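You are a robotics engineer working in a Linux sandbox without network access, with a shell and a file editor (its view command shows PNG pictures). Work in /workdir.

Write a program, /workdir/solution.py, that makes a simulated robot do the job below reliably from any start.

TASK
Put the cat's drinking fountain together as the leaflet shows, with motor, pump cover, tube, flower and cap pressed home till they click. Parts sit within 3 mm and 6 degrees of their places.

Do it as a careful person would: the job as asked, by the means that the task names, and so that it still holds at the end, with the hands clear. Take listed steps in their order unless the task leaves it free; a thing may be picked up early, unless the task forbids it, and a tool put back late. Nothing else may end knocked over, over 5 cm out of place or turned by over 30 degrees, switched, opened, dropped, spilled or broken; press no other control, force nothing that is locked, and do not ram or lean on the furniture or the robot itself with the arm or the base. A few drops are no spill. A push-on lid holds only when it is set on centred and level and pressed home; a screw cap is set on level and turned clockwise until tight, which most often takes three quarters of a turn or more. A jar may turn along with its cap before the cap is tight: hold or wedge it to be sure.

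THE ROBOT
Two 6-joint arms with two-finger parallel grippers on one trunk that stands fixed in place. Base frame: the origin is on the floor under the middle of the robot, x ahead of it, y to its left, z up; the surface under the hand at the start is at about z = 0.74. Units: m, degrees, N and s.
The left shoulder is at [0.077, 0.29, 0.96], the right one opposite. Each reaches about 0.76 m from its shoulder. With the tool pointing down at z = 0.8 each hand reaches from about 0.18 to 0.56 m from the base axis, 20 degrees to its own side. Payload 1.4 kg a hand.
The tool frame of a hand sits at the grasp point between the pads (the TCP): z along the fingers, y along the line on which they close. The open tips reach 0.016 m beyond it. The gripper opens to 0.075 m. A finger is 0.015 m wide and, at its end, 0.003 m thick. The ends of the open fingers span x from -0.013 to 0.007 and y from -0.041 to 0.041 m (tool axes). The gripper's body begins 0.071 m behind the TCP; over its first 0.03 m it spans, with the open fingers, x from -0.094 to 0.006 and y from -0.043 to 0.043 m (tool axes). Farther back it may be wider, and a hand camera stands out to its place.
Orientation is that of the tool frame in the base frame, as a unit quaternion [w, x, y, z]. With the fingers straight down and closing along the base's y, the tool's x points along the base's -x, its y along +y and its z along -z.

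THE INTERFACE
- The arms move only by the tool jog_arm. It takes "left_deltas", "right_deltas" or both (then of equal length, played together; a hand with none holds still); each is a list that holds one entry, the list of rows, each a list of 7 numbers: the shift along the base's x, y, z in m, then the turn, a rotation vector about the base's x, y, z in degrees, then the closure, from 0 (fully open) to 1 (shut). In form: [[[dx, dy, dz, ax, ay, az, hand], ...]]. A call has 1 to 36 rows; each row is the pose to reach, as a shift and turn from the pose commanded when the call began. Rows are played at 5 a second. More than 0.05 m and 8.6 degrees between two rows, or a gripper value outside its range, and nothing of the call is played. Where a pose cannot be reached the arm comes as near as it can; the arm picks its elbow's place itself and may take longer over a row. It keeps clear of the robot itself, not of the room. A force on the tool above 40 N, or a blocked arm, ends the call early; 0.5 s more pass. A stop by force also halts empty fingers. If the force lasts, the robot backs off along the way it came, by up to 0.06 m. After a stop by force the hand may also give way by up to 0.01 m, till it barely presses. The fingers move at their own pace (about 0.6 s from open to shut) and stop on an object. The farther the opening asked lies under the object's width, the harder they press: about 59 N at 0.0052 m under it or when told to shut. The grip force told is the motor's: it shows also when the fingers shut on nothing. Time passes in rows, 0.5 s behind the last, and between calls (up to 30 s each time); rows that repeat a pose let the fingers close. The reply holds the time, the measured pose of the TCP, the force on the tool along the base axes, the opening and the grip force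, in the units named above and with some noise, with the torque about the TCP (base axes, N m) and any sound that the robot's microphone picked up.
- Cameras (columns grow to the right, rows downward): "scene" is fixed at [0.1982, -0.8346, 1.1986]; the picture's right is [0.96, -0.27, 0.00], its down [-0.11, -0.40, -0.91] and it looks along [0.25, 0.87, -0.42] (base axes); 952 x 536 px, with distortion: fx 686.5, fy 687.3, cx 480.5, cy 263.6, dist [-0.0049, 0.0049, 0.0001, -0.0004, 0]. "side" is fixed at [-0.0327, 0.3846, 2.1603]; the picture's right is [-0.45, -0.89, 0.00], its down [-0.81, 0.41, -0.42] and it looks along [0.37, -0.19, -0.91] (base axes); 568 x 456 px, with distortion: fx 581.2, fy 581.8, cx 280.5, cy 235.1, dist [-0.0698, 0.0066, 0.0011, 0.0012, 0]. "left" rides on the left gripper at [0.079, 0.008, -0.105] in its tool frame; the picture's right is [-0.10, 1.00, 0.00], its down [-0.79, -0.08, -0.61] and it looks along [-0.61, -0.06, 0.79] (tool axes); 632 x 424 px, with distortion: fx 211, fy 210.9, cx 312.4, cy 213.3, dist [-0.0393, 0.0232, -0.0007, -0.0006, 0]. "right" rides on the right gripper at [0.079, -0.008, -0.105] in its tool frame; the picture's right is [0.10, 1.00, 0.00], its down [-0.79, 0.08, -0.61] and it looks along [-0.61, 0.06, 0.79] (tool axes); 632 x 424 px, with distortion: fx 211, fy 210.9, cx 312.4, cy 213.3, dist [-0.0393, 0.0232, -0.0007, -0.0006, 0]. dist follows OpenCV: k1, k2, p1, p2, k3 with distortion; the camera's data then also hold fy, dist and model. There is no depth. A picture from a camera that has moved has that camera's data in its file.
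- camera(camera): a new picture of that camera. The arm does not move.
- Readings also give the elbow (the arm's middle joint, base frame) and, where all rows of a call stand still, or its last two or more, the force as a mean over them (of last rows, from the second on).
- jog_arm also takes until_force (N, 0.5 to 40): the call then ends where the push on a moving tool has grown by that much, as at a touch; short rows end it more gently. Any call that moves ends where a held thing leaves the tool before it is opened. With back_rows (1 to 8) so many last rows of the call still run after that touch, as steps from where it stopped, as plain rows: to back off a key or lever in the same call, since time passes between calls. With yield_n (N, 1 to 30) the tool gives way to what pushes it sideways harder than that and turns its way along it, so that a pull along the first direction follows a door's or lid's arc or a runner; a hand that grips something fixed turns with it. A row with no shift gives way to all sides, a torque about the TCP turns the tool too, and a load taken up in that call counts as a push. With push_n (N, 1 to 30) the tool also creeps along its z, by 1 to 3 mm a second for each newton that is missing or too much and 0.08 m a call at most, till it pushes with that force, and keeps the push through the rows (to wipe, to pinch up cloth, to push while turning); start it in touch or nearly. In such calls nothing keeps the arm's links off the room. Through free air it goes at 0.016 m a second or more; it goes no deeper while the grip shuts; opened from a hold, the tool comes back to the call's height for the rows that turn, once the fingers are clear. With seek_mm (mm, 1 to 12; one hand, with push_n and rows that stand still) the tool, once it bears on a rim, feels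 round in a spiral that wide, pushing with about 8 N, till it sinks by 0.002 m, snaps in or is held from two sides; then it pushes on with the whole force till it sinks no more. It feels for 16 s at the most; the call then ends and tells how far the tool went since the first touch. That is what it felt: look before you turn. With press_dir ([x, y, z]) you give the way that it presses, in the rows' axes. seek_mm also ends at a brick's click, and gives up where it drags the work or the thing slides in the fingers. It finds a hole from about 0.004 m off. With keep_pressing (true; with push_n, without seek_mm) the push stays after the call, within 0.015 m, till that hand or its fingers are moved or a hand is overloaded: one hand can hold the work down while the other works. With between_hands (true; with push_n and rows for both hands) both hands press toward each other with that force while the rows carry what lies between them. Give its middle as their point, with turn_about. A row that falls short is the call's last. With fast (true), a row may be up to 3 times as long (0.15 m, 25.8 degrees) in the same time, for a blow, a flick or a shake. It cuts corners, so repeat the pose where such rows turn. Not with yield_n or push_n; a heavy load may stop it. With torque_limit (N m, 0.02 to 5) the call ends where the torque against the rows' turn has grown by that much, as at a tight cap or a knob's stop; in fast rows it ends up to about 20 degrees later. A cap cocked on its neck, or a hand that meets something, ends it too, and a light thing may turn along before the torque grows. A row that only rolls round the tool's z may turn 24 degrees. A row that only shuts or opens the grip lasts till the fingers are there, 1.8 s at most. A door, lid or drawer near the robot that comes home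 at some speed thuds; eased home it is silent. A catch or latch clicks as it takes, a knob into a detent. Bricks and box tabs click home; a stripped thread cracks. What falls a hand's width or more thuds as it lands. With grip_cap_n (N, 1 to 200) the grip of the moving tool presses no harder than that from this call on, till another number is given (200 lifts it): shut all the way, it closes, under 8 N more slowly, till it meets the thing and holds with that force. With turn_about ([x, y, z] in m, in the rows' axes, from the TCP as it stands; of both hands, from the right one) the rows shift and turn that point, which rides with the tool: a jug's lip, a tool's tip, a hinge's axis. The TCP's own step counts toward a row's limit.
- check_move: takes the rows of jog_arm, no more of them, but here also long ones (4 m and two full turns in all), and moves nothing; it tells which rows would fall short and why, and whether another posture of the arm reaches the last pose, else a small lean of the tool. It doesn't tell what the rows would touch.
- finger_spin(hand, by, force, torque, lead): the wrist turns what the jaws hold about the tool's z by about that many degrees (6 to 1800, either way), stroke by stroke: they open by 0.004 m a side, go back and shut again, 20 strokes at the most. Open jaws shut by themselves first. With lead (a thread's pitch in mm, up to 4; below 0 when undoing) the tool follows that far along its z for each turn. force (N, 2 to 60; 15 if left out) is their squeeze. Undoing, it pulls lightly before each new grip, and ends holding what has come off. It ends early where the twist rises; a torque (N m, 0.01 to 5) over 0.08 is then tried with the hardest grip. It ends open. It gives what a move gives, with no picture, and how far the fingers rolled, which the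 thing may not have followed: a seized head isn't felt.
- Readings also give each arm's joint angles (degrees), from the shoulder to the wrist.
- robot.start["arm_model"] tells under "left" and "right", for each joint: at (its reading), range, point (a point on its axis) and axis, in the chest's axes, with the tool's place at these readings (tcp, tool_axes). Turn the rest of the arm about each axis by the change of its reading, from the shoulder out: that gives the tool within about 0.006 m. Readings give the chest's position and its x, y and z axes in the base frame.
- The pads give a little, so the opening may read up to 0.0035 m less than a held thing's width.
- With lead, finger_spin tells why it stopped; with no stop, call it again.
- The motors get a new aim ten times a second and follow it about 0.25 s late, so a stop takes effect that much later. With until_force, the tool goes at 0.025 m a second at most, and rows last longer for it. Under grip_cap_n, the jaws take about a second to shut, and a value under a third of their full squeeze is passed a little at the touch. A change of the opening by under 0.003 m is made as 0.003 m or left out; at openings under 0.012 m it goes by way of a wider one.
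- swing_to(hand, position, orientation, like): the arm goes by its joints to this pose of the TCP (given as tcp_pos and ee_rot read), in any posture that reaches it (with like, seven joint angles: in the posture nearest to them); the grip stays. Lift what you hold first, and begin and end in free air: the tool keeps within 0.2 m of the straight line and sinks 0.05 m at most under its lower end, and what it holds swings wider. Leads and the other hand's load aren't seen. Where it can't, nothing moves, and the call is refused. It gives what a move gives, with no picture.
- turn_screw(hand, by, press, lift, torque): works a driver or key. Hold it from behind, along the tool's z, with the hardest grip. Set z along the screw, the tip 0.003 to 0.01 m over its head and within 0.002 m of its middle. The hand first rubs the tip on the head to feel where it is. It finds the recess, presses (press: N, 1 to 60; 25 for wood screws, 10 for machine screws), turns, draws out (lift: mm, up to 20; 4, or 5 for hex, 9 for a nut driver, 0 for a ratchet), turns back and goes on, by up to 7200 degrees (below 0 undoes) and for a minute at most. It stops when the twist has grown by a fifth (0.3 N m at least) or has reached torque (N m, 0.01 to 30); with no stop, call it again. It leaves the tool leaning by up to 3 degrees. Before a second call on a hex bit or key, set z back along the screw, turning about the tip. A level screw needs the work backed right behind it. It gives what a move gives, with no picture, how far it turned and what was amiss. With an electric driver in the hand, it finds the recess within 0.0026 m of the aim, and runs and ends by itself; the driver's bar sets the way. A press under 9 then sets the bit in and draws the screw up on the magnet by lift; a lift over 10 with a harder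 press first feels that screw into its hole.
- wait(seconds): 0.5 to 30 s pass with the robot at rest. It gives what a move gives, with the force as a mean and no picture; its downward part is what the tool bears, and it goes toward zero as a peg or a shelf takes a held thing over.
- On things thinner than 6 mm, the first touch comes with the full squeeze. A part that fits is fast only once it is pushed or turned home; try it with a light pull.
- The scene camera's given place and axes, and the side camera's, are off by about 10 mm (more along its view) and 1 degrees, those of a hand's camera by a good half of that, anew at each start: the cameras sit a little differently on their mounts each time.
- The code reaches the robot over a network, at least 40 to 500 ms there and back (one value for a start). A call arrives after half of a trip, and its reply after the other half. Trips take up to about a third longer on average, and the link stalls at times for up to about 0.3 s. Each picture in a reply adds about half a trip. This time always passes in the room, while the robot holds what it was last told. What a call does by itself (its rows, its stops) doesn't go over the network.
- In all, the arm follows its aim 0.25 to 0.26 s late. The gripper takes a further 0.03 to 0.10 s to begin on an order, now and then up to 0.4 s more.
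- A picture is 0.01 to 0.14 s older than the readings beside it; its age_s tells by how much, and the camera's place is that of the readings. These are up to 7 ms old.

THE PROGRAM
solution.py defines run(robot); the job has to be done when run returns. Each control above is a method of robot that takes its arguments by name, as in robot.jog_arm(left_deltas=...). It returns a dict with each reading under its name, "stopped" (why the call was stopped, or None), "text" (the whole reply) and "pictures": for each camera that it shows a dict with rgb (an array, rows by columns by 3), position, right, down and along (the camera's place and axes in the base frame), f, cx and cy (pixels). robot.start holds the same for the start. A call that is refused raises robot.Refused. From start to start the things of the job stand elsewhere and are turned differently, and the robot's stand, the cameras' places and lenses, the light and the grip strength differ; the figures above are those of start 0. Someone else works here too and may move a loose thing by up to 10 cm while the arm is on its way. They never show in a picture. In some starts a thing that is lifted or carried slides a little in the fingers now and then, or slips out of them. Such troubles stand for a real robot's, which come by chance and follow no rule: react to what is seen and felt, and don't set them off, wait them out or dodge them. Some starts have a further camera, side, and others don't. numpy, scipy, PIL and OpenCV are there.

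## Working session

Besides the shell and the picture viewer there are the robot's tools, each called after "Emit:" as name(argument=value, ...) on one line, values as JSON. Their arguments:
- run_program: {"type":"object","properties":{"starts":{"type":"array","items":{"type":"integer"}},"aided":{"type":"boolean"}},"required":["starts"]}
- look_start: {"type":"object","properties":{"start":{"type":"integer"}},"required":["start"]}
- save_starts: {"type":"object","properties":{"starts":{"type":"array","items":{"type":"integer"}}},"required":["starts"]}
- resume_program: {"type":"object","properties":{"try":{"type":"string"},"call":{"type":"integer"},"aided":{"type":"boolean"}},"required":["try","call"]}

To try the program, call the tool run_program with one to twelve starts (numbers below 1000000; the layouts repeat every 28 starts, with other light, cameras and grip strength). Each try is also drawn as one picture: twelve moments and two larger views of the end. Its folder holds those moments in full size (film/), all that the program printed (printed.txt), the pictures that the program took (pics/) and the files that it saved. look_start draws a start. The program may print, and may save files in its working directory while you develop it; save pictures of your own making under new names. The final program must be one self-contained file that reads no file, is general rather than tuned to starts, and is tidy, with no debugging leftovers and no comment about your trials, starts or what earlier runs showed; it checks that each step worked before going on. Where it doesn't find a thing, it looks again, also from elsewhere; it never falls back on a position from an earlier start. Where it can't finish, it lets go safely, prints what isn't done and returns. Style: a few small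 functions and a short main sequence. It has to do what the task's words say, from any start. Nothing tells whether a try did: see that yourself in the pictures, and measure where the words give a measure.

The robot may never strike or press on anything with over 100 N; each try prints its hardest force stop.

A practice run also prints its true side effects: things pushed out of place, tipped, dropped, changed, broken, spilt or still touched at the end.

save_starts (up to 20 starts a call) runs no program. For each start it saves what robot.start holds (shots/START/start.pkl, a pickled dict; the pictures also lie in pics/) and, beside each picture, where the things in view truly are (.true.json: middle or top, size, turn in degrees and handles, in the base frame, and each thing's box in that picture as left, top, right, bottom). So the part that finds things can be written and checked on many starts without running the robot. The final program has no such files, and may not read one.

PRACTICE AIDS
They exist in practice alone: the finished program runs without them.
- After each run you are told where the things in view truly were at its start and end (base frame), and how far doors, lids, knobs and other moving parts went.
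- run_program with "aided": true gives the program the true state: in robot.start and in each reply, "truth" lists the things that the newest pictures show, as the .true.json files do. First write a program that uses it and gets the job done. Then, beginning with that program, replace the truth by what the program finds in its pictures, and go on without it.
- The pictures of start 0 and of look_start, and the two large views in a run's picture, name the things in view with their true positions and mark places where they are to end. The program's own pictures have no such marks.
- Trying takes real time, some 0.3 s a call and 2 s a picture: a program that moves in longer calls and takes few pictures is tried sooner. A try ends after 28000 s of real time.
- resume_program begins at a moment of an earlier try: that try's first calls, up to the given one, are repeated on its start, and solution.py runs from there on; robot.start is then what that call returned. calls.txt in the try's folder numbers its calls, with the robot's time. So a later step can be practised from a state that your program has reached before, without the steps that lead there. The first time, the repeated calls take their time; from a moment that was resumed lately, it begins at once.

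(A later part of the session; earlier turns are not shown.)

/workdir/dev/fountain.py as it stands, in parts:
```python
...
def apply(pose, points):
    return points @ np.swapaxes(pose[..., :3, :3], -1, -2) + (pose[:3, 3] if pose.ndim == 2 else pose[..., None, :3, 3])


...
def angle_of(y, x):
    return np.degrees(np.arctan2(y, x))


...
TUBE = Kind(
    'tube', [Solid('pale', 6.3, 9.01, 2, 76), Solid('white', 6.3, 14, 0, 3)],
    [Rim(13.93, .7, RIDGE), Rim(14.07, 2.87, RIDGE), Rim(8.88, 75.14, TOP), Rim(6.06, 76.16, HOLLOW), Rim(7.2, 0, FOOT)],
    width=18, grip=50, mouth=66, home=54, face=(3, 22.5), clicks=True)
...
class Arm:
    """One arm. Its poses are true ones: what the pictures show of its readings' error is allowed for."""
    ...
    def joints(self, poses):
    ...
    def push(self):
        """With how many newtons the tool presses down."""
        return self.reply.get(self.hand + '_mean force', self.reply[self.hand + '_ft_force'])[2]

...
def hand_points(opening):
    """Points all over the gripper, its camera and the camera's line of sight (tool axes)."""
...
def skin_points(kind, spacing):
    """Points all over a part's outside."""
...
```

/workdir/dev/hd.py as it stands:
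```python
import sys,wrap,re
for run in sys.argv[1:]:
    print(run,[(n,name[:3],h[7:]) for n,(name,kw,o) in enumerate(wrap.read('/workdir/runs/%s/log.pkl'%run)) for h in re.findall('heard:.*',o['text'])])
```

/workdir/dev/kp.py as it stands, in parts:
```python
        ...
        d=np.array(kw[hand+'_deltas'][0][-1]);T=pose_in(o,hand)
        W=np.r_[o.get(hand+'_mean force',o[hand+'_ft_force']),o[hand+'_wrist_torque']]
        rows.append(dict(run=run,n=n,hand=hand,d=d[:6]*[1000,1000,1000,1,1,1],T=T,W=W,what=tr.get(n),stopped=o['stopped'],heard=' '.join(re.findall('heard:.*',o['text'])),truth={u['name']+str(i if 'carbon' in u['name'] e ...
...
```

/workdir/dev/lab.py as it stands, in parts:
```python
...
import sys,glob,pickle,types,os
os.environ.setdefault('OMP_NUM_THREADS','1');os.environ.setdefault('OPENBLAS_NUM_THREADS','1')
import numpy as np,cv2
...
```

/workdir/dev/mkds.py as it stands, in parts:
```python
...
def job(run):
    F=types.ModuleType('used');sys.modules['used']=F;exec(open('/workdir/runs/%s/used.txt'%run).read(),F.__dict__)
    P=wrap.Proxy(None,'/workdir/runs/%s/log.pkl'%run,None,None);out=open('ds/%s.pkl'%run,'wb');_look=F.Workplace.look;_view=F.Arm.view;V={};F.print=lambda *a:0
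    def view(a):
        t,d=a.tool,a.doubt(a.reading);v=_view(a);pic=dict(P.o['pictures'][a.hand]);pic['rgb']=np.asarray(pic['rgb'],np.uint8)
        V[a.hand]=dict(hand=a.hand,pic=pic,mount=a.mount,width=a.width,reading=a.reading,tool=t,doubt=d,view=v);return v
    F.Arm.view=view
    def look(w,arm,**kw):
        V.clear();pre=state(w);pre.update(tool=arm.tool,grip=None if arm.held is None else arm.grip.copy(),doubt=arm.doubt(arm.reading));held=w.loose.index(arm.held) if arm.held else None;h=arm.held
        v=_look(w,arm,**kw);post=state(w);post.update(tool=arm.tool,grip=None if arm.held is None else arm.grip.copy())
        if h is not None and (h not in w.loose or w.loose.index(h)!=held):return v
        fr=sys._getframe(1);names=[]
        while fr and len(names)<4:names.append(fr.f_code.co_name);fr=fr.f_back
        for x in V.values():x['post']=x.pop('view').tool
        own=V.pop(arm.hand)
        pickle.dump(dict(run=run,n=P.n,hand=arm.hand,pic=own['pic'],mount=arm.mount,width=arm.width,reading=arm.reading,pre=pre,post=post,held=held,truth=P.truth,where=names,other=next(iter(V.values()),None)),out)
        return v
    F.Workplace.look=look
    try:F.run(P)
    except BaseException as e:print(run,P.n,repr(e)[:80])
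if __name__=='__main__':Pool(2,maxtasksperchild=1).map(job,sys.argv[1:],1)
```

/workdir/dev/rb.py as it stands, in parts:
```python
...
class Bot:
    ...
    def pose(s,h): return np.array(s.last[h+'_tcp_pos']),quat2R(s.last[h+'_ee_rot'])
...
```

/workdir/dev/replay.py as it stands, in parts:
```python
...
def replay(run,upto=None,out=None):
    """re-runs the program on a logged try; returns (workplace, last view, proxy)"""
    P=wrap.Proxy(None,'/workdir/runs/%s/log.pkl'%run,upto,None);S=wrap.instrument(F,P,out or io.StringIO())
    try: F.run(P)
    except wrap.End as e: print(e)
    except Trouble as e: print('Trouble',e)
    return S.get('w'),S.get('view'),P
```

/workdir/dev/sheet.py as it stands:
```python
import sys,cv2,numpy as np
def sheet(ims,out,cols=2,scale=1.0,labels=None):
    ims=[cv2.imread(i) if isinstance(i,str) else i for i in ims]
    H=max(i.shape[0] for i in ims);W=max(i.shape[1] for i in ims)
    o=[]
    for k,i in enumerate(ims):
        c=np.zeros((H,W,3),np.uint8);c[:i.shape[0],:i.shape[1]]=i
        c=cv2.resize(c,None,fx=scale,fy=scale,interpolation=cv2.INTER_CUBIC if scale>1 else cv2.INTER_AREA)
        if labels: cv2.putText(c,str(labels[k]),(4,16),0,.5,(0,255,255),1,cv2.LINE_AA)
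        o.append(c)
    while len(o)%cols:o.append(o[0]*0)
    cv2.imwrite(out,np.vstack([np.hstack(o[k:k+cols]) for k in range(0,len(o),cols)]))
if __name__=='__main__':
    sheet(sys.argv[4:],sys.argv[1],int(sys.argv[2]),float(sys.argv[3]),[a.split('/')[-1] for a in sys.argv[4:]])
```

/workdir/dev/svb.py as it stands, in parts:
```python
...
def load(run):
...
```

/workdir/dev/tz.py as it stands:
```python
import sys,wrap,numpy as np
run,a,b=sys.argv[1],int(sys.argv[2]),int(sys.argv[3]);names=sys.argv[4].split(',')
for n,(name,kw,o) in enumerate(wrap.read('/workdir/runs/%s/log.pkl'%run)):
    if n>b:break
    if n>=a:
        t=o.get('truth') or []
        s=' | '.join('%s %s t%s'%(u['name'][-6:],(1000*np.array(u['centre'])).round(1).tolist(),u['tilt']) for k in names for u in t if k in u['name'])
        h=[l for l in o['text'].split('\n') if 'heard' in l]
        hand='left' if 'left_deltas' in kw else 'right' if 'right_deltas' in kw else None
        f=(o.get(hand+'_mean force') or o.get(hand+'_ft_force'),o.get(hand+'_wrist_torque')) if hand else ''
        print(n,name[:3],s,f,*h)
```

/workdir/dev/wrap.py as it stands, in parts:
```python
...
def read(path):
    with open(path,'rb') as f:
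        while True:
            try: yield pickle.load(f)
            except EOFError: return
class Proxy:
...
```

Emit:
run_program(starts=[5,4,3,10], aided=true)

```text
start 5: the program ran to its end; ended at 1904 s after 953 calls; force stops 0; side effects: none; picture: runs/022_start5/film.png
truly, at the start (base frame, m): fountain basin middle [0.517, 0.021, 0.775], turned -98.0 degrees; pump rotor middle [0.37, 0.472, 0.754], turned 122.0 degrees; pump sleeve middle [0.391, 0.178, 0.756], turned 96.0 degrees; level float middle [0.6, 0.162, 0.749], turned 53.0 degrees; mineral cartridge middle [0.39, -0.031, 0.761], turned -62.0 degrees; filter holder middle [0.55, 0.353, 0.753], turned -97.0 degrees; carbon filter middle [0.488, 0.161, 0.748], turned -41.0 degrees; carbon filter middle [0.413, -0.299, 0.748], turned 120.0 degrees; carbon filter middle [0.577, -0.113, 0.748], turned 124.0 degrees; carbon filter middle [0.373, 0.029, 0.748], turned -103.0 degrees; drinking dish middle [0.545, -0.24, 0.757], turned -90.0 degrees; pump motor middle [0.344, 0.106, 0.755], turned -173.0 degrees; pump cover middle [0.41, 0.396, 0.757], turned 27.0 degrees; riser tube middle [0.395, 0.254, 0.752], turned 58.0 degrees; flower spout middle [0.379, -0.124, 0.753], turned -123.0 degrees; bubbler cap middle [0.506, -0.113, 0.748], turned 171.0 degrees
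truly, at the end (base frame, m): fountain basin middle [0.457, 0.023, 0.775], turned -96.0 degrees; pump rotor middle [0.457, 0.024, 0.775], turned 54.0 degrees; pump sleeve middle [0.458, 0.023, 0.771], turned 104.0 degrees; level float middle [0.462, 0.072, 0.757], turned -34.0 degrees; mineral cartridge middle [0.453, -0.027, 0.769], turned 23.0 degrees; filter holder middle [0.458, 0.024, 0.813], turned -96.0 degrees; carbon filter middle [0.5, 0.058, 0.811], turned 134.0 degrees; carbon filter middle [0.493, -0.017, 0.811], turned -109.0 degrees; carbon filter middle [0.416, -0.011, 0.811], turned 119.0 degrees; carbon filter middle [0.424, 0.064, 0.81], turned -80.0 degrees; drinking dish middle [0.458, 0.024, 0.83], turned -95.0 degrees; pump motor middle [0.457, 0.023, 0.763], turned 165.0 degrees; pump cover middle [0.457, 0.023, 0.789], turned -39.0 degrees; riser tube middle [0.457, 0.023, 0.832], turned 103.0 degrees; flower spout middle [0.457, 0.023, 0.871], turned -111.0 degrees; bubbler cap middle [0.457, 0.023, 0.884], turned -119.0 degrees
Trying again: something has been moved
Trying again: the right hand does not get there
The fountain is put together.
calls 953 real 1491 cpu 71

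start 4: the program ran to its end; ended at 1405 s after 855 calls; force stops 0; side effects: none; picture: runs/022_start4/film.png
truly, at the start (base frame, m): fountain basin middle [0.589, -0.003, 0.775], turned 105.0 degrees; pump rotor middle [0.654, 0.157, 0.754], turned 105.0 degrees; pump sleeve middle [0.461, 0.365, 0.756], turned -21.0 degrees; level float middle [0.486, 0.212, 0.749], turned -45.0 degrees; mineral cartridge middle [0.536, -0.153, 0.761], turned 76.0 degrees; filter holder middle [0.677, 0.347, 0.753], turned -30.0 degrees; carbon filter middle [0.546, -0.36, 0.748], turned -90.0 degrees; carbon filter middle [0.54, -0.24, 0.748], turned -11.0 degrees; carbon filter middle [0.594, 0.155, 0.748], turned 102.0 degrees; carbon filter middle [0.465, -0.151, 0.748], turned 71.0 degrees; drinking dish middle [0.688, -0.346, 0.757], turned 89.0 degrees; pump motor middle [0.504, 0.15, 0.755], turned -97.0 degrees; pump cover middle [0.5, 0.278, 0.757], turned -3.0 degrees; riser tube middle [0.425, 0.292, 0.752], turned 174.0 degrees; flower spout middle [0.456, -0.235, 0.753], turned -118.0 degrees; bubbler cap middle [0.474, -0.367, 0.748], turned -135.0 degrees
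truly, at the end (base frame, m): fountain basin middle [0.482, -0.01, 0.775], turned 101.0 degrees; pump rotor middle [0.482, -0.011, 0.775], turned 85.0 degrees; pump sleeve middle [0.482, -0.01, 0.771], turned -100.0 degrees; level float middle [0.492, -0.059, 0.757], turned 11.0 degrees; mineral cartridge middle [0.474, 0.039, 0.769], turned 56.0 degrees; filter holder middle [0.483, -0.011, 0.813], turned -79.0 degrees; carbon filter middle [0.438, 0.02, 0.811], turned -109.0 degrees; carbon filter middle [0.452, -0.055, 0.811], turned -46.0 degrees; carbon filter middle [0.512, 0.034, 0.811], turned 83.0 degrees; carbon filter middle [0.527, -0.04, 0.811], turned 21.0 degrees; drinking dish middle [0.485, -0.01, 0.833], turned 102.0 degrees; pump motor middle [0.482, -0.01, 0.763], turned -131.0 degrees; pump cover middle [0.483, -0.01, 0.791], turned -51.0 degrees; riser tube middle [0.484, -0.01, 0.834], turned -120.0 degrees; flower spout middle [0.456, -0.235, 0.753], turned -118.0 degrees; bubbler cap middle [0.474, -0.367, 0.748], turned -135.0 degrees
Trying again: the tube is out of reach
Trying again: the tube is out of reach
Trying again: the tube is out of reach
Trying again: the tube is out of reach
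Trying again: the tube is out of reach
Trying again: the tube is out of reach
Trying again: the tube is out of reach
Trying again: the tube is out of reach
Trying again: the tube is out of reach
Trying again: the tube is out of reach
Trying again: the tube is out of reach
Trying again: the tube is out of reach
Trying again: the tube is out of reach
Not fitted: dish, flower, cap
calls 855 real 1119 cpu 64

start 3: the program ran to its end; ended at 1742 s after 985 calls; force stops 0; side effects: none; picture: runs/022_start3/film.png
truly, at the start (base frame, m): fountain basin middle [0.587, 0.04, 0.775], turned -84.0 degrees; pump rotor middle [0.464, 0.454, 0.754], turned 142.0 degrees; pump sleeve middle [0.596, 0.231, 0.756], turned 24.0 degrees; level float middle [0.53, 0.161, 0.749], turned 53.0 degrees; mineral cartridge middle [0.479, -0.114, 0.761], turned -117.0 degrees; filter holder middle [0.597, 0.417, 0.753], turned -104.0 degrees; carbon filter middle [0.44, 0.004, 0.748], turned -31.0 degrees; carbon filter middle [0.78, -0.214, 0.748], turned -7.0 degrees; carbon filter middle [0.567, -0.092, 0.748], turned -102.0 degrees; carbon filter middle [0.45, 0.159, 0.748], turned 106.0 degrees; drinking dish middle [0.611, -0.22, 0.757], turned -87.0 degrees; pump motor middle [0.474, 0.23, 0.755], turned 68.0 degrees; pump cover middle [0.423, 0.375, 0.757], turned -58.0 degrees; riser tube middle [0.67, 0.224, 0.752], turned -59.0 degrees; flower spout middle [0.449, -0.305, 0.753], turned 172.0 degrees; bubbler cap middle [0.51, -0.393, 0.748], turned 48.0 degrees
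truly, at the end (base frame, m): fountain basin middle [0.473, 0.049, 0.775], turned -82.0 degrees; pump rotor middle [0.473, 0.05, 0.775], turned 99.0 degrees; pump sleeve middle [0.472, 0.049, 0.771], turned -27.0 degrees; level float middle [0.466, 0.099, 0.757], turned -148.0 degrees; mineral cartridge middle [0.48, 0.001, 0.769], turned -49.0 degrees; filter holder middle [0.473, 0.049, 0.813], turned -171.0 degrees; carbon filter middle [0.441, 0.006, 0.811], turned 10.0 degrees; carbon filter middle [0.516, 0.017, 0.811], turned 46.0 degrees; carbon filter middle [0.43, 0.081, 0.811], turned -63.0 degrees; drinking dish middle [0.474, 0.048, 0.83], turned -81.0 degrees; pump motor middle [0.473, 0.049, 0.763], turned 47.0 degrees; pump cover middle [0.473, 0.049, 0.789], turned -125.0 degrees; riser tube middle [0.473, 0.049, 0.832], turned 164.0 degrees; flower spout middle [0.473, 0.049, 0.871], turned -157.0 degrees; bubbler cap middle [0.473, 0.049, 0.884], turned 113.0 degrees
The fountain is put together.
calls 985 real 1363 cpu 85

start 10: the program ran to its end; ended at 1850 s after 1060 calls; force stops 0; side effects: none; picture: runs/022_start10/film.png
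truly, at the start (base frame, m): fountain basin middle [0.625, -0.003, 0.775], turned -97.0 degrees; pump rotor middle [0.485, 0.304, 0.754], turned 71.0 degrees; pump sleeve middle [0.681, 0.155, 0.756], turned 82.0 degrees; level float middle [0.473, 0.181, 0.749], turned 41.0 degrees; mineral cartridge middle [0.475, -0.359, 0.761], turned -180.0 degrees; filter holder middle [0.761, 0.337, 0.753], turned 84.0 degrees; carbon filter middle [0.565, -0.194, 0.748], turned -116.0 degrees; carbon filter middle [0.691, -0.182, 0.748], turned -97.0 degrees; carbon filter middle [0.475, -0.437, 0.748], turned -62.0 degrees; carbon filter middle [0.486, -0.018, 0.748], turned 179.0 degrees; drinking dish middle [0.696, -0.311, 0.757], turned 90.0 degrees; pump motor middle [0.535, 0.142, 0.755], turned 153.0 degrees; pump cover middle [0.583, 0.232, 0.757], turned 118.0 degrees; riser tube middle [0.559, 0.393, 0.752], turned 24.0 degrees; flower spout middle [0.543, -0.338, 0.753], turned -46.0 degrees; bubbler cap middle [0.451, -0.227, 0.748], turned -89.0 degrees
truly, at the end (base frame, m): fountain basin middle [0.518, 0.061, 0.775], turned -96.0 degrees; pump rotor middle [0.519, 0.061, 0.775], turned 56.0 degrees; pump sleeve middle [0.518, 0.06, 0.771], turned 32.0 degrees; level float middle [0.523, 0.111, 0.757], turned 34.0 degrees; mineral cartridge middle [0.514, 0.012, 0.769], turned -97.0 degrees; filter holder middle [0.519, 0.062, 0.813], turned 84.0 degrees; carbon filter middle [0.478, 0.028, 0.811], turned -88.0 degrees; carbon filter middle [0.553, 0.02, 0.811], turned -73.0 degrees; carbon filter middle [0.56, 0.095, 0.811], turned -38.0 degrees; carbon filter middle [0.485, 0.103, 0.811], turned 142.0 degrees; drinking dish middle [0.518, 0.062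, 0.83], turned 174.0 degrees; pump motor middle [0.518, 0.061, 0.763], turned 162.0 degrees; pump cover middle [0.518, 0.061, 0.789], turned 83.0 degrees; riser tube middle [0.518, 0.061, 0.832], turned 112.0 degrees; flower spout middle [0.518, 0.061, 0.871], turned -6.0 degrees; bubbler cap middle [0.518, 0.061, 0.884], turned -110.0 degrees
The fountain is put together.
calls 1060 real 1481 cpu 77
```

```bash
cd /workdir/dev; python hd.py 022_start4 022_start5 022_start3 022_start10 | cut -c1-600; for r in 4 3; do echo == $r; grep -v " jog \| look \| watch " ../runs/022_start$r/trace.txt | grep "seated\|TROUBLE\|PRESS\|LOSE" | cut -c1-150 | head -42; done
```

```text
022_start4 [(75, 'jog', 'snap'), (172, 'jog', 'snap'), (343, 'jog', 'snap'), (419, 'jog', 'pop'), (455, 'jog', 'snap'), (847, 'jog', 'pop')]
022_start5 [(149, 'jog', 'snap'), (225, 'jog', 'snap'), (368, 'jog', 'snap'), (435, 'jog', 'pop'), (441, 'jog', 'snap'), (868, 'jog', 'snap'), (947, 'jog', 'snap')]
022_start3 [(110, 'jog', 'snap'), (188, 'jog', 'snap'), (482, 'jog', 'snap'), (926, 'jog', 'snap'), (979, 'jog', 'snap')]
022_start10 [(120, 'jog', 'snap'), (204, 'jog', 'snap'), (379, 'jog', 'snap'), (967, 'jog', 'snap'), (1054, 'jog', 'snap')]
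== 4
#67 PRESS  left 1
#80  seated motor off [ 0.  -0.  -0.3] ([0.748, 0.778], 0, -131.0) 101.0 check 110/0.66 0.2 [ 0.2 -0.3  0.1 -1.  -0.1 -0. ] due 0
#121  seated rotor off [-0.  -1.  -0.2] ([0.76, 0.789], 0, 85.0) 101.0 check 72/0.64 0.3 [ 0.3 -0.3 -0.2  0.2 -1.  -0.1] due 0
#168 PRESS  left 1
#176  seated pump cover off [-0.1  0.  -0.2] ([0.772, 0.806], 0, -53.0) 101.0 check 118/0.83 0.4 [ 0.5  0.2 -0.  -0.3 -0.9  0. ] due 0
#219  seated sleeve off [-1.  -0.  -0.1] ([0.755, 0.787], 0, -100.0) 101.0 check 140/0.76 0.6 [-0.2  0.3 -0.3 -0.2 -0.4  0. ] due 0
#234 LOSE filter holder [674.9 348.3 753.5] true off [ 2.1 -1.3 -0.5]
#322  seated tube off [-0.3  0.4  1.8] ([0.796, 0.872], 0, -123.0) 101.0 check 144/0.89 0.9 [ 0.5  0.4  1.6 -0.9 -0.8 -0. ] due 1
#322 PRESS_ON  tube[480.6  -8.2 831.9]
#335 PRESS  right 0
#404 PRESS_ON  cartridge[471.7  40.7 768.7] 1
#415 PRESS  left 1
#437  seated cartridge off [ 0.2 -0.1 -0.2] ([0.748, 0.79], 0, 56.0) 101.0 check 45/0.97 2.3 [-0.1 -0.9  2.1  1.2  0.4  0. ] due 1
#437 PRESS_ON  tube[479.7  -9.7 831.7]
#447 PRESS  right 0
#527  seated float off [-0.4  0.  -0. ] ([0.748, 0.766], 0, 11.0) 101.0 check 0/0.00 0.0 [0. 0. 0. 0. 0. 0.] due 0
#589  seated filter holder off [ 0.8 -1.   0.5] ([0.799, 0.826], 0, -80.0) 101.0 check 1075/0.87 0.0 [ 0.  -0.   0.  -0.1  0.   0. ] due 0
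#646  seated filter off [ 0.5 -1.9  0.2] ([0.802, 0.819], 0, -46.0) 101.0 check 115/0.67 0.6 [-0.3 -0.5 -0.2  2.   3.6 -0. ] due 0
#682  seated filter off [ 0.3 -0.3  0.3] ([0.802, 0.819], 0, -109.0) 101.0 check 117/0.85 0.7 [-0.   0.2 -0.9 -0.2 -0.3 -0. ] due 0
#723  seated filter off [-0.3 -0.4  0.5] ([0.802, 0.819], 0, 83.0) 101.0 check 115/0.69 0.1 [-0.1  0.1 -0.4  2.8  2.4  0. ] due 0
#769  seated filter off [0.8 0.5 0.3] ([0.802, 0.819], 0, 21.0) 101.0 check 119/0.91 0.2 [ 0.4  0.4 -0.3 -0.5 -0.2  0. ] due 0
#853  seated dish off [2.9 0.4 2.6] ([0.813, 0.853], 2, 102.0) 101.0 check 485/0.73 0.2 [-0.2 -0.  -0.2 -0.1  0.2 -0.1] due 1
#853 PRESS_ON  tube[485.3  -8.4 832.4]
#853 TROUBLE Trouble the tube is out of reach
#853 PRESS_ON  tube[485.3  -8.4 832.4]
#853 TROUBLE Trouble the tube is out of reach
#853 PRESS_ON  tube[485.3  -8.4 832.4]
#853 TROUBLE Trouble the tube is out of reach
#853 PRESS_ON  tube[485.3  -8.4 832.4]
#853 TROUBLE Trouble the tube is out of reach
#853 PRESS_ON  tube[485.3  -8.4 832.4]
#853 TROUBLE Trouble the tube is out of reach
#853 PRESS_ON  tube[485.3  -8.4 832.4]
#853 TROUBLE Trouble the tube is out of reach
#853 PRESS_ON  tube[485.3  -8.4 832.4]
#853 TROUBLE Trouble the tube is out of reach
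#853 PRESS_ON  tube[485.3  -8.4 832.4]
#853 TROUBLE Trouble the tube is out of reach
#853 PRESS_ON  tube[485.3  -8.4 832.4]
#853 TROUBLE Trouble the tube is out of reach
#853 PRESS_ON  tube[485.3  -8.4 832.4]
#853 TROUBLE Trouble the tube is out of reach
== 3
#104 PRESS  left 1
#114  seated motor off [ 0.1  0.  -0.3] ([0.748, 0.778], 0, 47.0) -82.0 check 119/0.73 0.2 [ 0.4  0.3 -0.3  0.7 -0.7  0. ] due 0
#145  seated rotor off [ 1.  -0.  -0.2] ([0.76, 0.789], 0, 99.0) -82.0 check 90/0.81 0.3 [ 0.1 -0.4 -0.1 -0.6 -0.8  0.2] due 0
#183 PRESS  left 1
#193  seated pump cover off [-0.2  0.  -0.2] ([0.772, 0.806], 0, -125.0) -82.0 check 117/0.77 0.3 [ 0.3 -0.3 -0.5 -1.   0.2  0. ] due 0
#226  seated sleeve off [-1.  -0.  -0.1] ([0.755, 0.787], 0, -27.0) -82.0 check 143/0.65 0.5 [ 0.3 -0.8  0.2 -0.9 -0.8 -0. ] due 0
#468  seated tube off [-0.5 -0.4  1.8] ([0.795, 0.872], 0, 164.0) -82.0 check 166/0.90 0.4 [ 0.  -0.1  1.6 -0.3 -1.1 -0. ] due 1
#468 PRESS_ON  tube[470.   51.4 832. ]
#476 PRESS  left 0
#524 PRESS_ON  cartridge[473.6   1.  768.9] 1
#536 PRESS  right 1
#560  seated cartridge off [-1.1  1.3 -0.2] ([0.748, 0.79], 0, -49.0) -82.0 check 18/1.00 0.4 [-0.   0.2  0.2 -0.1  0.1  0. ] due 0
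#589  seated float off [ 0.3  0.6 -0.2] ([0.748, 0.766], 0, -148.0) -82.0 check 9/1.00 0.5 [ 0.3  0.3 -0.2  0.   0.  -0. ] due 0
#636  seated filter holder off [ 0.9 -0.1  0.5] ([0.799, 0.826], 0, -171.0) -82.0 check 1021/0.87 0.0 [ 0.  -0.   0.  -0.1 -0.   0. ] due 0
#667  seated filter off [-0.4  0.4  0.3] ([0.802, 0.819], 0, 10.0) -82.0 check 113/0.71 0.8 [-0.4  0.1  0.3 -4.2  2.3 -0.1] due 0
#698  seated filter off [0.5 0.3 0.5] ([0.802, 0.819], 0, -63.0) -82.0 check 116/0.93 0.5 [-0.6 -0.   0.1  0.5  0.1  0. ] due 0
#806  seated filter off [-0.2 -0.1  0.4] ([0.802, 0.819], 0, 46.0) -82.0 check 115/0.65 0.6 [ 0.6  0.  -0.1 -2.9  2.   0. ] due 0
#836  seated filter off [-0.6  0.5  0.5] ([0.802, 0.819], 0, -5.0) -82.0 check 113/0.87 0.9 [-0.6  0.9 -0.1  0.2 -0.2  0. ] due 0
#880  seated dish off [ 1.  -1.  -0.4] ([0.813, 0.848], 0, -81.0) -82.0 check 535/0.71 0.1 [-0.1  0.   0.1  0.1  0.3  0. ] due 0
#910  seated flower off [-0.1 -0.2  0.8] ([0.859, 0.886], 0, -157.0) -82.0 check 66/0.94 0.7 [-0.5  0.6  0.6  1.5  0.1 -0.1] due 1
#910 PRESS_ON  flower[468.6  54.4 871.4]
#919 PRESS  left 0
#961  seated cap off [-0.2 -0.1  1. ] ([0.877, 0.893], 0, 113.0) -82.0 check 55/0.94 1.3 [-0.3  1.5  0.3  2.1 -0.9 -0. ] due 1
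#961 PRESS_ON  cap[467.6  51.8 884.2]
#971 PRESS  left 0
```

```bash
cd /workdir/dev; python tz.py 022_start4 410 423 cover,tube,cartr,basin | cut -c1-230; ./q 022_start4 410 423; python tz.py 022_start5 428 443 cover,tube,cartr | cut -c1-200
```

```text
410 jog  cover [482.0, -10.0, 789.0] t0 | r tube [482.0, -10.0, 832.0] t0 | tridge [473.0, 39.0, 773.0] t1 |  basin [482.0, -10.0, 775.0] t0 ([0.85, -0.4, 0.44], [-0.01, 0.0, -0.01])
411 jog  cover [482.0, -10.0, 789.0] t0 | r tube [482.0, -10.0, 832.0] t0 | tridge [473.0, 39.0, 773.0] t1 |  basin [482.0, -10.0, 775.0] t0 ([-0.25, -0.08, -0.31], [0.0, -0.02, -0.04])
412 cam  cover [482.0, -10.0, 789.0] t0 | r tube [482.0, -10.0, 832.0] t0 | tridge [473.0, 39.0, 773.0] t1 |  basin [482.0, -10.0, 775.0] t0 
413 jog  cover [482.0, -10.0, 789.0] t0 | r tube [482.0, -10.0, 832.0] t0 | tridge [473.0, 39.0, 773.0] t1 |  basin [482.0, -10.0, 775.0] t0 ([-2.26, 1.47, -0.19], [-0.02, -0.01, -0.01])
414 cam  cover [482.0, -10.0, 789.0] t0 | r tube [482.0, -10.0, 832.0] t0 | tridge [473.0, 39.0, 773.0] t1 |  basin [482.0, -10.0, 775.0] t0 
415 jog  cover [482.0, -10.0, 789.0] t0 | r tube [482.0, -10.0, 832.0] t0 | tridge [473.0, 39.0, 773.0] t1 |  basin [482.0, -10.0, 775.0] t0 ([0.68, -0.14, 0.16], [0.02, 0.03, -0.04])
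416 jog  cover [482.0, -10.0, 789.0] t0 | r tube [482.0, -10.0, 832.0] t0 | tridge [473.0, 39.0, 773.0] t1 |  basin [482.0, -10.0, 775.0] t0 ([1.45, -0.63, 2.87], [-0.03, -0.03, -0.01])
417 jog  cover [482.0, -10.0, 789.0] t0 | r tube [482.0, -10.0, 832.0] t0 | tridge [473.0, 39.0, 773.0] t1 |  basin [482.0, -10.0, 775.0] t0 ([0.68, 0.29, 6.21], [-0.15, -0.06, -0.01])
418 jog  cover [482.0, -10.0, 789.0] t0 | r tube [482.0, -10.0, 832.0] t0 | tridge [473.0, 39.0, 772.0] t1 |  basin [482.0, -10.0, 775.0] t0 ([3.04, -1.91, 7.18], [0.23, 0.23, 0.04])
419 jog  cover [482.0, -10.0, 789.0] t0 | r tube [482.0, -10.0, 832.0] t0 | tridge [473.0, 39.0, 772.0] t1 |  basin [482.0, -10.0, 775.0] t0 ([2.3, -0.17, 11.49], [-0.02, 0.05, 0.0]) heard: pop
420 jog  cover [482.0, -10.0, 789.0] t1 | r tube [481.0, -10.0, 832.0] t1 | tridge [473.0, 38.0, 772.0] t2 |  basin [482.0, -10.0, 775.0] t0 ([1.35, 0.16, 12.41], [-0.07, 0.08, 0.01])
421 jog  cover [482.0, -10.0, 789.0] t1 | r tube [481.0, -11.0, 832.0] t1 | tridge [473.0, 38.0, 771.0] t4 |  basin [482.0, -10.0, 775.0] t0 ([0.22, 0.65, 14.04], [-0.18, 0.04, 0.01])
422 jog  cover [482.0, -10.0, 789.0] t1 | r tube [482.0, -11.0, 832.0] t1 | tridge [474.0, 37.0, 770.0] t6 |  basin [482.0, -10.0, 775.0] t0 ([0.85, 0.13, 15.31], [-0.24, 0.08, 0.05])
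423 jog  cover [482.0, -10.0, 789.0] t1 | r tube [481.0, -11.0, 832.0] t1 | tridge [474.0, 37.0, 770.0] t6 |  basin [482.0, -10.0, 775.0] t0 ([-0.41, 0.72, 19.39], [-0.22, 0.11, 0.03])
#410 l steer [472. 45.2 812.3] L[-1.5 -0.2 -1.6] F 0.4 w 18.5 
#411 l steer [471.2 43.7 812.8] L[-1.6 -0.3 -1.7] F -0.3 w 18.5 
#412 @l [0.4 1.1 1. 0.3 -0.1 0.1] basi 309/73
#413 l steer [470.4 42.4 813.] L[-1.9 -0.2 -2.] F -0.2 w 18.5 
#414 @l [0.3 0.4 0.1 0.2 0.1 -0.] basi 300/83
#415 l set_fingers [470.4 42.4 813.1] L[-1.5 0.2 -2.] F 0.2 w 10.4 
#415 PRESS left 1
#416 l bear_down [469.9 42. 811.6] L[-1. 0.6 -3.] F 2.9 w 10.7 
#417 l bear_down [470.1 42.4 810.9] L[-1.1 0.2 -4.8] F 6.2 w 10.7 
#418 l bear_down [470.2 42.4 810.5] L[-3.9 1.8 -6.9] F 7.2 w 10.7 
#419 l bear_down [469.7 42. 809.7] L[-3.9 2.5 -8.6] F 11.5 w 10.7 heard: pop
#420 l bear_down [469.3 42. 808.8] L[-5. 3.5 -10.2] F 12.4 w 10.7 
#421 l bear_down [470. 40.8 807.9] L[-6.4 5. -11.9] F 14.0 w 10.7 
#422 l bear_down [470.4 39.9 806.8] L[-7.5 6.3 -13.3] F 15.3 w 10.7 
#423 l bear_down [470.3 40.1 805.9] L[-8.2 6.6 -15.] F 19.4 w 10.7 
428 jog  cover [459.0, 26.0, 789.0] t0 | r tube [460.0, 26.0, 832.0] t0 | tridge [455.0, -23.0, 769.0] t0 ([-1.0, -1.72, 12.78], [0.67, -0.09, 0.07])
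429 jog  cover [459.0, 26.0, 789.0] t0 | r tube [460.0, 26.0, 832.0] t0 | tridge [455.0, -23.0, 769.0] t0 ([-0.03, -1.11, 11.99], [0.63, -0.03, 0.09])
430 jog  cover [459.0, 26.0, 789.0] t0 | r tube [460.0, 26.0, 832.0] t0 | tridge [455.0, -23.0, 769.0] t0 ([-1.85, -2.02, 12.74], [0.61, -0.08, 0.07])
431 jog  cover [459.0, 26.0, 789.0] t0 | r tube [460.0, 26.0, 832.0] t0 | tridge [455.0, -23.0, 769.0] t0 ([-1.51, -2.26, 15.24], [0.77, -0.13, 0.07])
432 jog  cover [459.0, 26.0, 789.0] t0 | r tube [459.0, 26.0, 832.0] t0 | tridge [455.0, -23.0, 769.0] t0 ([-1.73, -1.78, 18.03], [0.57, 0.06, 0.04])
433 jog  cover [459.0, 26.0, 789.0] t0 | r tube [459.0, 26.0, 832.0] t0 | tridge [455.0, -23.0, 769.0] t0 ([0.19, -0.2, 21.04], [0.21, 0.22, 0.03])
434 jog  cover [459.0, 26.0, 789.0] t0 | r tube [459.0, 26.0, 832.0] t0 | tridge [456.0, -23.0, 769.0] t0 ([0.73, 0.83, 23.14], [-0.07, 0.52, -0.03])
435 jog  cover [459.0, 26.0, 789.0] t0 | r tube [459.0, 26.0, 832.0] t0 | tridge [456.0, -23.0, 769.0] t0 ([-1.13, -0.26, 25.09], [0.07, 0.3, 0.04]) heard: pop
436 jog  cover [459.0, 26.0, 789.0] t1 | r tube [459.0, 26.0, 832.0] t1 | tridge [456.0, -23.0, 769.0] t0 ([-0.34, -0.18, 28.07], [0.01, 0.34, 0.02])
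437 jog  cover [459.0, 26.0, 789.0] t1 | r tube [459.0, 26.0, 832.0] t1 | tridge [456.0, -23.0, 769.0] t0 ([-0.9, 0.0, 29.04], [0.01, 0.32, 0.05])
438 jog  cover [459.0, 26.0, 789.0] t1 | r tube [458.0, 26.0, 833.0] t1 | tridge [456.0, -23.0, 769.0] t0 ([-0.57, -0.18, 29.51], [0.0, 0.37, 0.03])
439 jog  cover [459.0, 26.0, 789.0] t1 | r tube [458.0, 26.0, 833.0] t1 | tridge [456.0, -23.0, 769.0] t0 ([-0.72, -0.43, 32.51], [0.02, 0.35, 0.03])
440 jog  cover [459.0, 26.0, 790.0] t1 | r tube [458.0, 26.0, 833.0] t1 | tridge [456.0, -23.0, 769.0] t0 ([-1.58, -0.91, 34.48], [0.05, 0.37, 0.04])
441 jog  cover [460.0, 26.0, 789.0] t0 | r tube [460.0, 26.0, 832.0] t0 | tridge [455.0, -23.0, 769.0] t0 ([-4.37, -4.1, 17.08], [0.75, -0.18, 0.12]) heard: snap
442 jog  cover [459.0, 26.0, 789.0] t0 | r tube [460.0, 26.0, 832.0] t0 | tridge [455.0, -24.0, 769.0] t1 ([-3.52, -2.71, 5.83], [0.31, -0.1, 0.11])
443 jog  cover [459.0, 26.0, 789.0] t0 | r tube [460.0, 26.0, 832.0] t0 | tridge [455.0, -24.0, 769.0] t0 ([-3.85, -2.99, 1.23], [0.09, -0.04, 0.05])
```

```bash
cd /workdir/dev; ./q 022_start4 822 853 140;  python tz.py 022_start4 842 850 dish,basin | cut -c1-200
```

```text
#822 r enter [473.2 -7.8 854.3] L[-3.9 -1.6 -4.8] F -1.5 w 27.4 e[1.4 -2.5 -1.7] f78.3/76 t0.8/1
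#823 r steer [471.6 -10. 855.4] L[-2.2 -2.3 -3.7] F -2.7 w 27.4 e[0.9 -2.4 -1.9] f79.5/77 t0.4/0
#824 r steer [472. -10.3 855.9] L[-1. -2.7 -3.2] F -1.8 w 27.4 e[1.6 -2.2 -1.4] f80.0/77 t0.8/1
#825 r steer [472.5 -10.1 855.4] L[-0.2 -3.2 -2.1] F -1.9 w 27.4 e[1. -2.4 -1.9] f79.5/76 t0.6/1
#826 r steer [472.8 -10.6 855.5] L[0.3 -3.3 -1.3] F -2.9 w 27.4 e[0.6 -1.9 -2.1] f79.7/76 t0.5/1
#827 r steer [472.9 -9.6 856.6] L[0.6 -4.4 -1.6] F -1.7 w 27.4 e[1.5 -1.9 -1.2] f80.8/78 t0.4/1
#829 @l [-0. 0. -0. -0. -0. -0.] basi 168/73
#829 watch e[2.4 -2. -0.7] f80.3/78 t0.8/1
#830 r steer [474. -10.4 856.5] L[1.3 -4.9 -1.8] F -1.8 w 27.4 e[1.9 -1.1 -0.2] f80.8/79 t0.4/0
#831 r steer [474. -10.5 856.] L[1.9 -5.3 -1.6] F -0.4 w 27.4 e[1.9 -1. -0.7] f80.3/79 t0.2/0
#832 r steer [474.4 -10.4 855.] L[2.2 -5.8 -0.4] F -0.3 w 27.4 e[1.4 -1.2 -0.7] f79.3/78 t0.2/0
#833 r steer [474.7 -10.5 855.2] L[2.2 -6. 0.7] F -2.2 w 27.4 e[1.1 -1. -0.9] f79.5/78 t0.4/0
#835 @l [-0. -0. -0. -0. -0. -0.] basi 169/73
#835 watch e[1.2 0.7 2.6] f76.0/78 t0.4/0
#836 r steer [475.1 -11.9 855.3] L[2.2 -4.8 1.6] F -3.5 w 27.4 e[1.2 0.6 2.] f79.6/81 t0.4/0
#837 r steer [474.7 -11.7 857.2] L[2.6 -3.8 0.6] F -2.4 w 27.4 e[1.6 0.4 2.1] f81.6/83 t0.4/0
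#838 r steer [474.8 -11.2 856.6] L[2.9 -3.3 0.2] F -1.4 w 27.4 e[1.4 -0.1 1.6] f81.0/82 t0.3/1
#839 r steer [474.8 -11.2 856.6] L[3.2 -2.9 -0.2] F -2.0 w 27.4 e[1.4 -0.1 1.6] f81.0/82 t0.3/1
#840 r steer [474.6 -10.9 856.5] L[3.7 -2.7 -0.5] F -1.5 w 27.4 e[1.5 -0.3 2.7] f80.9/82 t0.3/1
#842 @l [0. 0. -0. -0. -0. 0.] basi 168/74
#842 watch e[0.8 0.3 2.9] f80.7/82 t0.4/1
#842 SINK right 72.7 6
#843 r bear_down [475.9 -12.1 854.1] L[3. -2.1 -2.3] F -0.2 w 27.4 e[1.1 0.8 3.1] f78.5/80 t0.5/1
#844 r bear_down [476.1 -11.8 850.8] L[2.8 -2.4 -2.] F 0.6 w 27.4 e[0.9 0.5 3.4] f75.2/78 t0.4/0
#845 r bear_down [476. -12. 848.4] L[2.9 -2.2 -2.2] F 3.3 w 27.4 e[-0. 0.7 3.7] f72.9/75 t0.5/1
#846 r bear_down [475.5 -12.3 847.9] L[-1.2 -5.1 -4.2] F 0.8 w 27.4 e[0.2 0.9 3.2] f72.5/73 t1.6/2
#847 r bear_down [478.8 -11.3 847.] L[0.1 -2.9 -5.8] F 5.8 w 27.4 e[-0.1 1. 4.1] f71.6/73 t1.4/2 heard: pop
#848 r bear_down [478.4 -10.8 848.] L[-1. -4.4 -3.6] F 0.5 w 27.4 e[0.3 0.5 3.1] f72.6/73 t1.4/2
#850 @l [-0. -0. -0. -0. 0. -0.] basi 158/69
#850 watch e[4.1 1.6 2.7] f73.0/73 t2.8/2
#850 RELEASE right 38
#851 r set_fingers [480.2 -11.9 849.5] L[-2.7 -3.5 -4.5] F 0.0 w 38.5 e[1.3 2.5 1.8] f73.9/73 t2.7/2
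#852 r release [480.9 -12. 875.4] L[-3.4 -3.3 -4.5] F -1.1 w 38.5 
#853 @r [-0.5 0. 0.9 0.3 -1.2 -0.] basi 533/71
#853 seated dish off [2.9 0.4 2.6] ([0.813, 0.853], 2, 102.0) 101.0 check 485/0.73 0.2 [-0.2 -0. -0.2 -0.1 0.2 -0.1] due 1
#853 PRESS_ON tube[485.3 -8.4 832.4]
#853 TROUBLE Trouble the tube is out of reach
#853 PRESS_ON tube[485.3 -8.4 832.4]
#853 TROUBLE Trouble the tube is out of reach
#853 PRESS_ON tube[485.3 -8.4 832.4]
#853 TROUBLE Trouble the tube is out of reach
#853 PRESS_ON tube[485.3 -8.4 832.4]
#853 TROUBLE Trouble the tube is out of reach
#853 PRESS_ON tube[485.3 -8.4 832.4]
#853 TROUBLE Trouble the tube is out of reach
#853 PRESS_ON tube[485.3 -8.4 832.4]
#853 TROUBLE Trouble the tube is out of reach
#853 PRESS_ON tube[485.3 -8.4 832.4]
#853 TROUBLE Trouble the tube is out of reach
#853 PRESS_ON tube[485.3 -8.4 832.4]
#853 TROUBLE Trouble the tube is out of reach
#853 PRESS_ON tube[485.3 -8.4 832.4]
#853 TROUBLE Trouble the tube is out of reach
#853 PRESS_ON tube[485.3 -8.4 832.4]
#853 TROUBLE Trouble the tube is out of reach
#853 PRESS_ON tube[485.3 -8.4 832.4]
#853 TROUBLE Trouble the tube is out of reach
#853 PRESS_ON tube[485.3 -8.4 832.4]
#853 TROUBLE Trouble the tube is out of reach
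#853 PRESS_ON tube[485.3 -8.4 832.4]
#853 TROUBLE Trouble the tube is out of reach
842 cam g dish [483.0, -11.0, 841.0] t1 |  basin [482.0, -10.0, 775.0] t0 
843 jog g dish [484.0, -11.0, 839.0] t1 |  basin [482.0, -10.0, 775.0] t0 ([-1.32, 0.73, -0.25], [0.01, 0.03, 0.01])
844 jog g dish [484.0, -11.0, 836.0] t0 |  basin [482.0, -10.0, 775.0] t0 ([-3.25, -0.61, 0.59], [-0.03, 0.11, -0.02])
845 jog g dish [483.0, -11.0, 834.0] t1 |  basin [482.0, -10.0, 775.0] t0 ([-2.67, 0.96, 3.3], [-0.21, 0.19, -0.01])
846 jog g dish [483.0, -11.0, 833.0] t2 |  basin [482.0, -10.0, 775.0] t0 ([0.6, 2.82, 0.82], [-0.21, 0.06, 0.0])
847 jog g dish [486.0, -10.0, 833.0] t2 |  basin [482.0, -10.0, 775.0] t0 ([-5.77, -2.2, 5.79], [-0.1, 0.09, -0.06]) heard: pop
848 jog g dish [486.0, -10.0, 833.0] t2 |  basin [482.0, -10.0, 775.0] t0 ([-1.76, -0.25, 0.46], [0.03, 0.06, -0.02])
849 cam g dish [486.0, -10.0, 833.0] t2 |  basin [482.0, -10.0, 775.0] t0 
850 cam g dish [486.0, -10.0, 833.0] t2 |  basin [482.0, -10.0, 775.0] t0 
```

```bash
cd /workdir/dev; cat > st.py <<'E'
# replay a run with its own code, calling back after each call: st.replay(run, upto, fn(F,w,P))
import sys,os,types
os.environ.setdefault('OMP_NUM_THREADS','1');os.environ.setdefault('OPENBLAS_NUM_THREADS','1')
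import numpy as np,wrap,pickle
def tools(run):
    fn='/workdir/runs/%s/tools.pkl'%run
    if os.path.exists(fn):return pickle.load(open(fn,'rb'))
    F=types.ModuleType('used');sys.modules['used']=F;exec(open('/workdir/runs/%s/used.txt'%run).read(),F.__dict__);F.print=lambda *a:0
    P=wrap.Proxy(None,'/workdir/runs/%s/log.pkl'%run,None,None);W=F.Workplace;ws=[];out={}
    F.Workplace=lambda r:(ws.append(W(r)),ws[0])[1]
    def rec(a):
        w=ws[0];out[P.n]=dict(hand=a.hand,tool=a.tool,reading=a.reading,width=a.width,held=a.held and a.held.kind.name,grip=a.grip,f=[(t.kind.name,t.pose.copy()) for t in w.fountain],truth=P.truth,joints=a.joints(a.reading),
          W=np.r_[a.reply.get(a.hand+'_mean force',a.reply[a.hand+'_ft_force']),a.reply[a.hand+'_wrist_torque']],base=a.base,lag=a.lag)
    mv=F.Arm.move
    def move(a,*x,**k):
        try:return mv(a,*x,**k)
        finally:rec(a)
    F.Arm.move=move;lk=W.look
    def look(w,a,*x,**k):
        v=lk(w,a,*x,**k);rec(a);return v
    W.look=look
    try:F.run(P)
    except BaseException as e:print(run,P.n,repr(e)[:80])
    pickle.dump(out,open(fn,'wb'));return out
if __name__=='__main__':
    from multiprocessing import Pool
    Pool(2,maxtasksperchild=1).map(tools,sys.argv[1:],1)
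E
python st.py 022_start4 022_start5 022_start3 022_start10
cat > cl.py <<'E'
from lab import *
import st
for run,a,b in [('022_start4',415,430),('022_start5',422,441),('022_start3',536,552)]:
    D=st.tools(run)
    for n in range(a,b,2):
        d=D[n];T=d['tool'];tube=dict(d['f'])['tube'];top=apply(inv(T)@tube,np.array([0,0,76.]))
        P=apply(T,hand_points(round(d['width'])));S=apply(tube,skin_points(TUBE,2));c=cdist(P,S)
        print(run,n,'tube top in tool',top,'min %.1f'%c.min(),hand_points(round(d['width']))[c.min(1).argmin()],'lean %.1f'%angle_of(-T[2,0],-T[2,2]),'side %.1f'%np.degrees(T[2,1]),d['W'][:3])
E
python cl.py
```

```text
022_start4 415 tube top in tool [-65.6  -0.5 -41.2] min 0.6 [-60.  -7. -34.] lean 14.9 side -0.3 [ 0.7 -0.1  0.2]
022_start4 417 tube top in tool [-66.3  -0.2 -43.1] min 0.9 [-60.    7.5 -34. ] lean 15.0 side -0.4 [0.7 0.3 6.2]
022_start4 419 tube top in tool [-66.7   0.9 -43.7] min 0.5 [-73.3   7.5 -42. ] lean 15.6 side 0.4 [ 2.3 -0.2 11.5]
022_start4 421 tube top in tool [-66.6   1.  -44.8] min 0.7 [-60.    7.5 -34. ] lean 16.4 side 0.7 [ 0.2  0.7 14. ]
022_start4 423 tube top in tool [-66.9   1.3 -46.4] min 0.5 [-66.7  -7.5 -38. ] lean 16.9 side 1.0 [-0.4  0.7 19.4]
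022_start4 425 tube top in tool [-69.2   2.7 -47.4] min 0.2 [-60.    7.5 -34. ] lean 17.1 side 1.2 [-1.4  2.  24.6]
022_start4 427 tube top in tool [-72.7   4.9 -50.4] min 0.6 [-60.    7.5 -34. ] lean 16.6 side 1.4 [-1.4  2.  28.3]
022_start4 429 tube top in tool [-75.3   6.  -54.3] min 0.5 [-60.    7.5 -34. ] lean 16.5 side 1.3 [-1.6  1.5 29.6]
022_start5 422 tube top in tool [-60.5   0.  -44.4] min 2.1 [-60.  11. -34.] lean 10.4 side -0.0 [-0.4 -0.1  0.6]
022_start5 424 tube top in tool [-60.5  -0.1 -45.9] min 0.5 [-60.    7.5 -34. ] lean 10.0 side 0.1 [-0.9 -0.8  3.2]
022_start5 426 tube top in tool [-61.2  -0.2 -47. ] min 0.4 [-53.7   7.4 -30.7] lean 10.6 side -0.3 [-0.1 -1.2  8.7]
022_start5 428 tube top in tool [-61.   -0.9 -49.1] min 0.7 [-60.    7.5 -34. ] lean 11.3 side -0.4 [-1.  -1.7 12.8]
022_start5 430 tube top in tool [-61.4  -0.6 -52.7] min 0.9 [-53.7   7.4 -30.7] lean 11.6 side -0.5 [-1.9 -2.  12.7]
022_start5 432 tube top in tool [-62.2  -0.8 -54.9] min 0.6 [-60.   -7.5 -34. ] lean 11.8 side -0.7 [-1.7 -1.8 18. ]
022_start5 434 tube top in tool [-63.   -2.2 -55.9] min 0.9 [-60.    7.5 -34. ] lean 12.0 side -1.0 [ 0.7  0.8 23.1]
022_start5 436 tube top in tool [-64.1  -3.4 -58.1] min 0.4 [-66.7  -7.5 -38. ] lean 11.8 side -1.1 [-0.3 -0.2 28.1]
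022_start5 438 tube top in tool [-66.3  -4.9 -61.9] min 0.4 [-53.7  -7.4 -30.7] lean 11.6 side -1.3 [-0.6 -0.2 29.5]
022_start5 440 tube top in tool [-66.8  -5.5 -63.4] min 0.8 [-53.7  -7.4 -30.7] lean 11.6 side -1.4 [-1.6 -0.9 34.5]
022_start3 536 tube top in tool [-74.9   0.2 -30.9] min 4.6 [-66.7   7.  -38. ] lean 25.1 side 0.5 [1.8 0.8 0. ]
022_start3 538 tube top in tool [-76.3   0.3 -34. ] min 3.4 [-66.7   7.  -38. ] lean 25.1 side 0.5 [-1.7 -1.4  1. ]
022_start3 540 tube top in tool [-76.8  -1.  -34.1] min 3.5 [-66.7  -7.  -38. ] lean 25.5 side -0.2 [2.  0.4 7.6]
022_start3 542 tube top in tool [-77.7  -2.1 -34.3] min 3.5 [-66.7  -7.  -38. ] lean 26.2 side -0.8 [ 1.9 -0.4 12.3]
022_start3 544 tube top in tool [-78.4  -2.6 -34.9] min 3.7 [-66.7  -7.  -38. ] lean 26.7 side -1.0 [ 1.  -1.7 17.5]
022_start3 546 tube top in tool [-79.1  -4.  -35. ] min 3.8 [-73.3  -7.  -42. ] lean 27.2 side -1.5 [ 0.1 -2.9 22.3]
022_start3 548 tube top in tool [-80.7  -5.5 -35.8] min 2.3 [-73.3  -7.  -42. ] lean 27.5 side -1.7 [-0.7 -4.4 26.2]
022_start3 550 tube top in tool [-82.8  -6.9 -38. ] min 1.5 [-73.3  -7.  -42. ] lean 27.8 side -1.8 [-0.6 -4.7 27.9]
```

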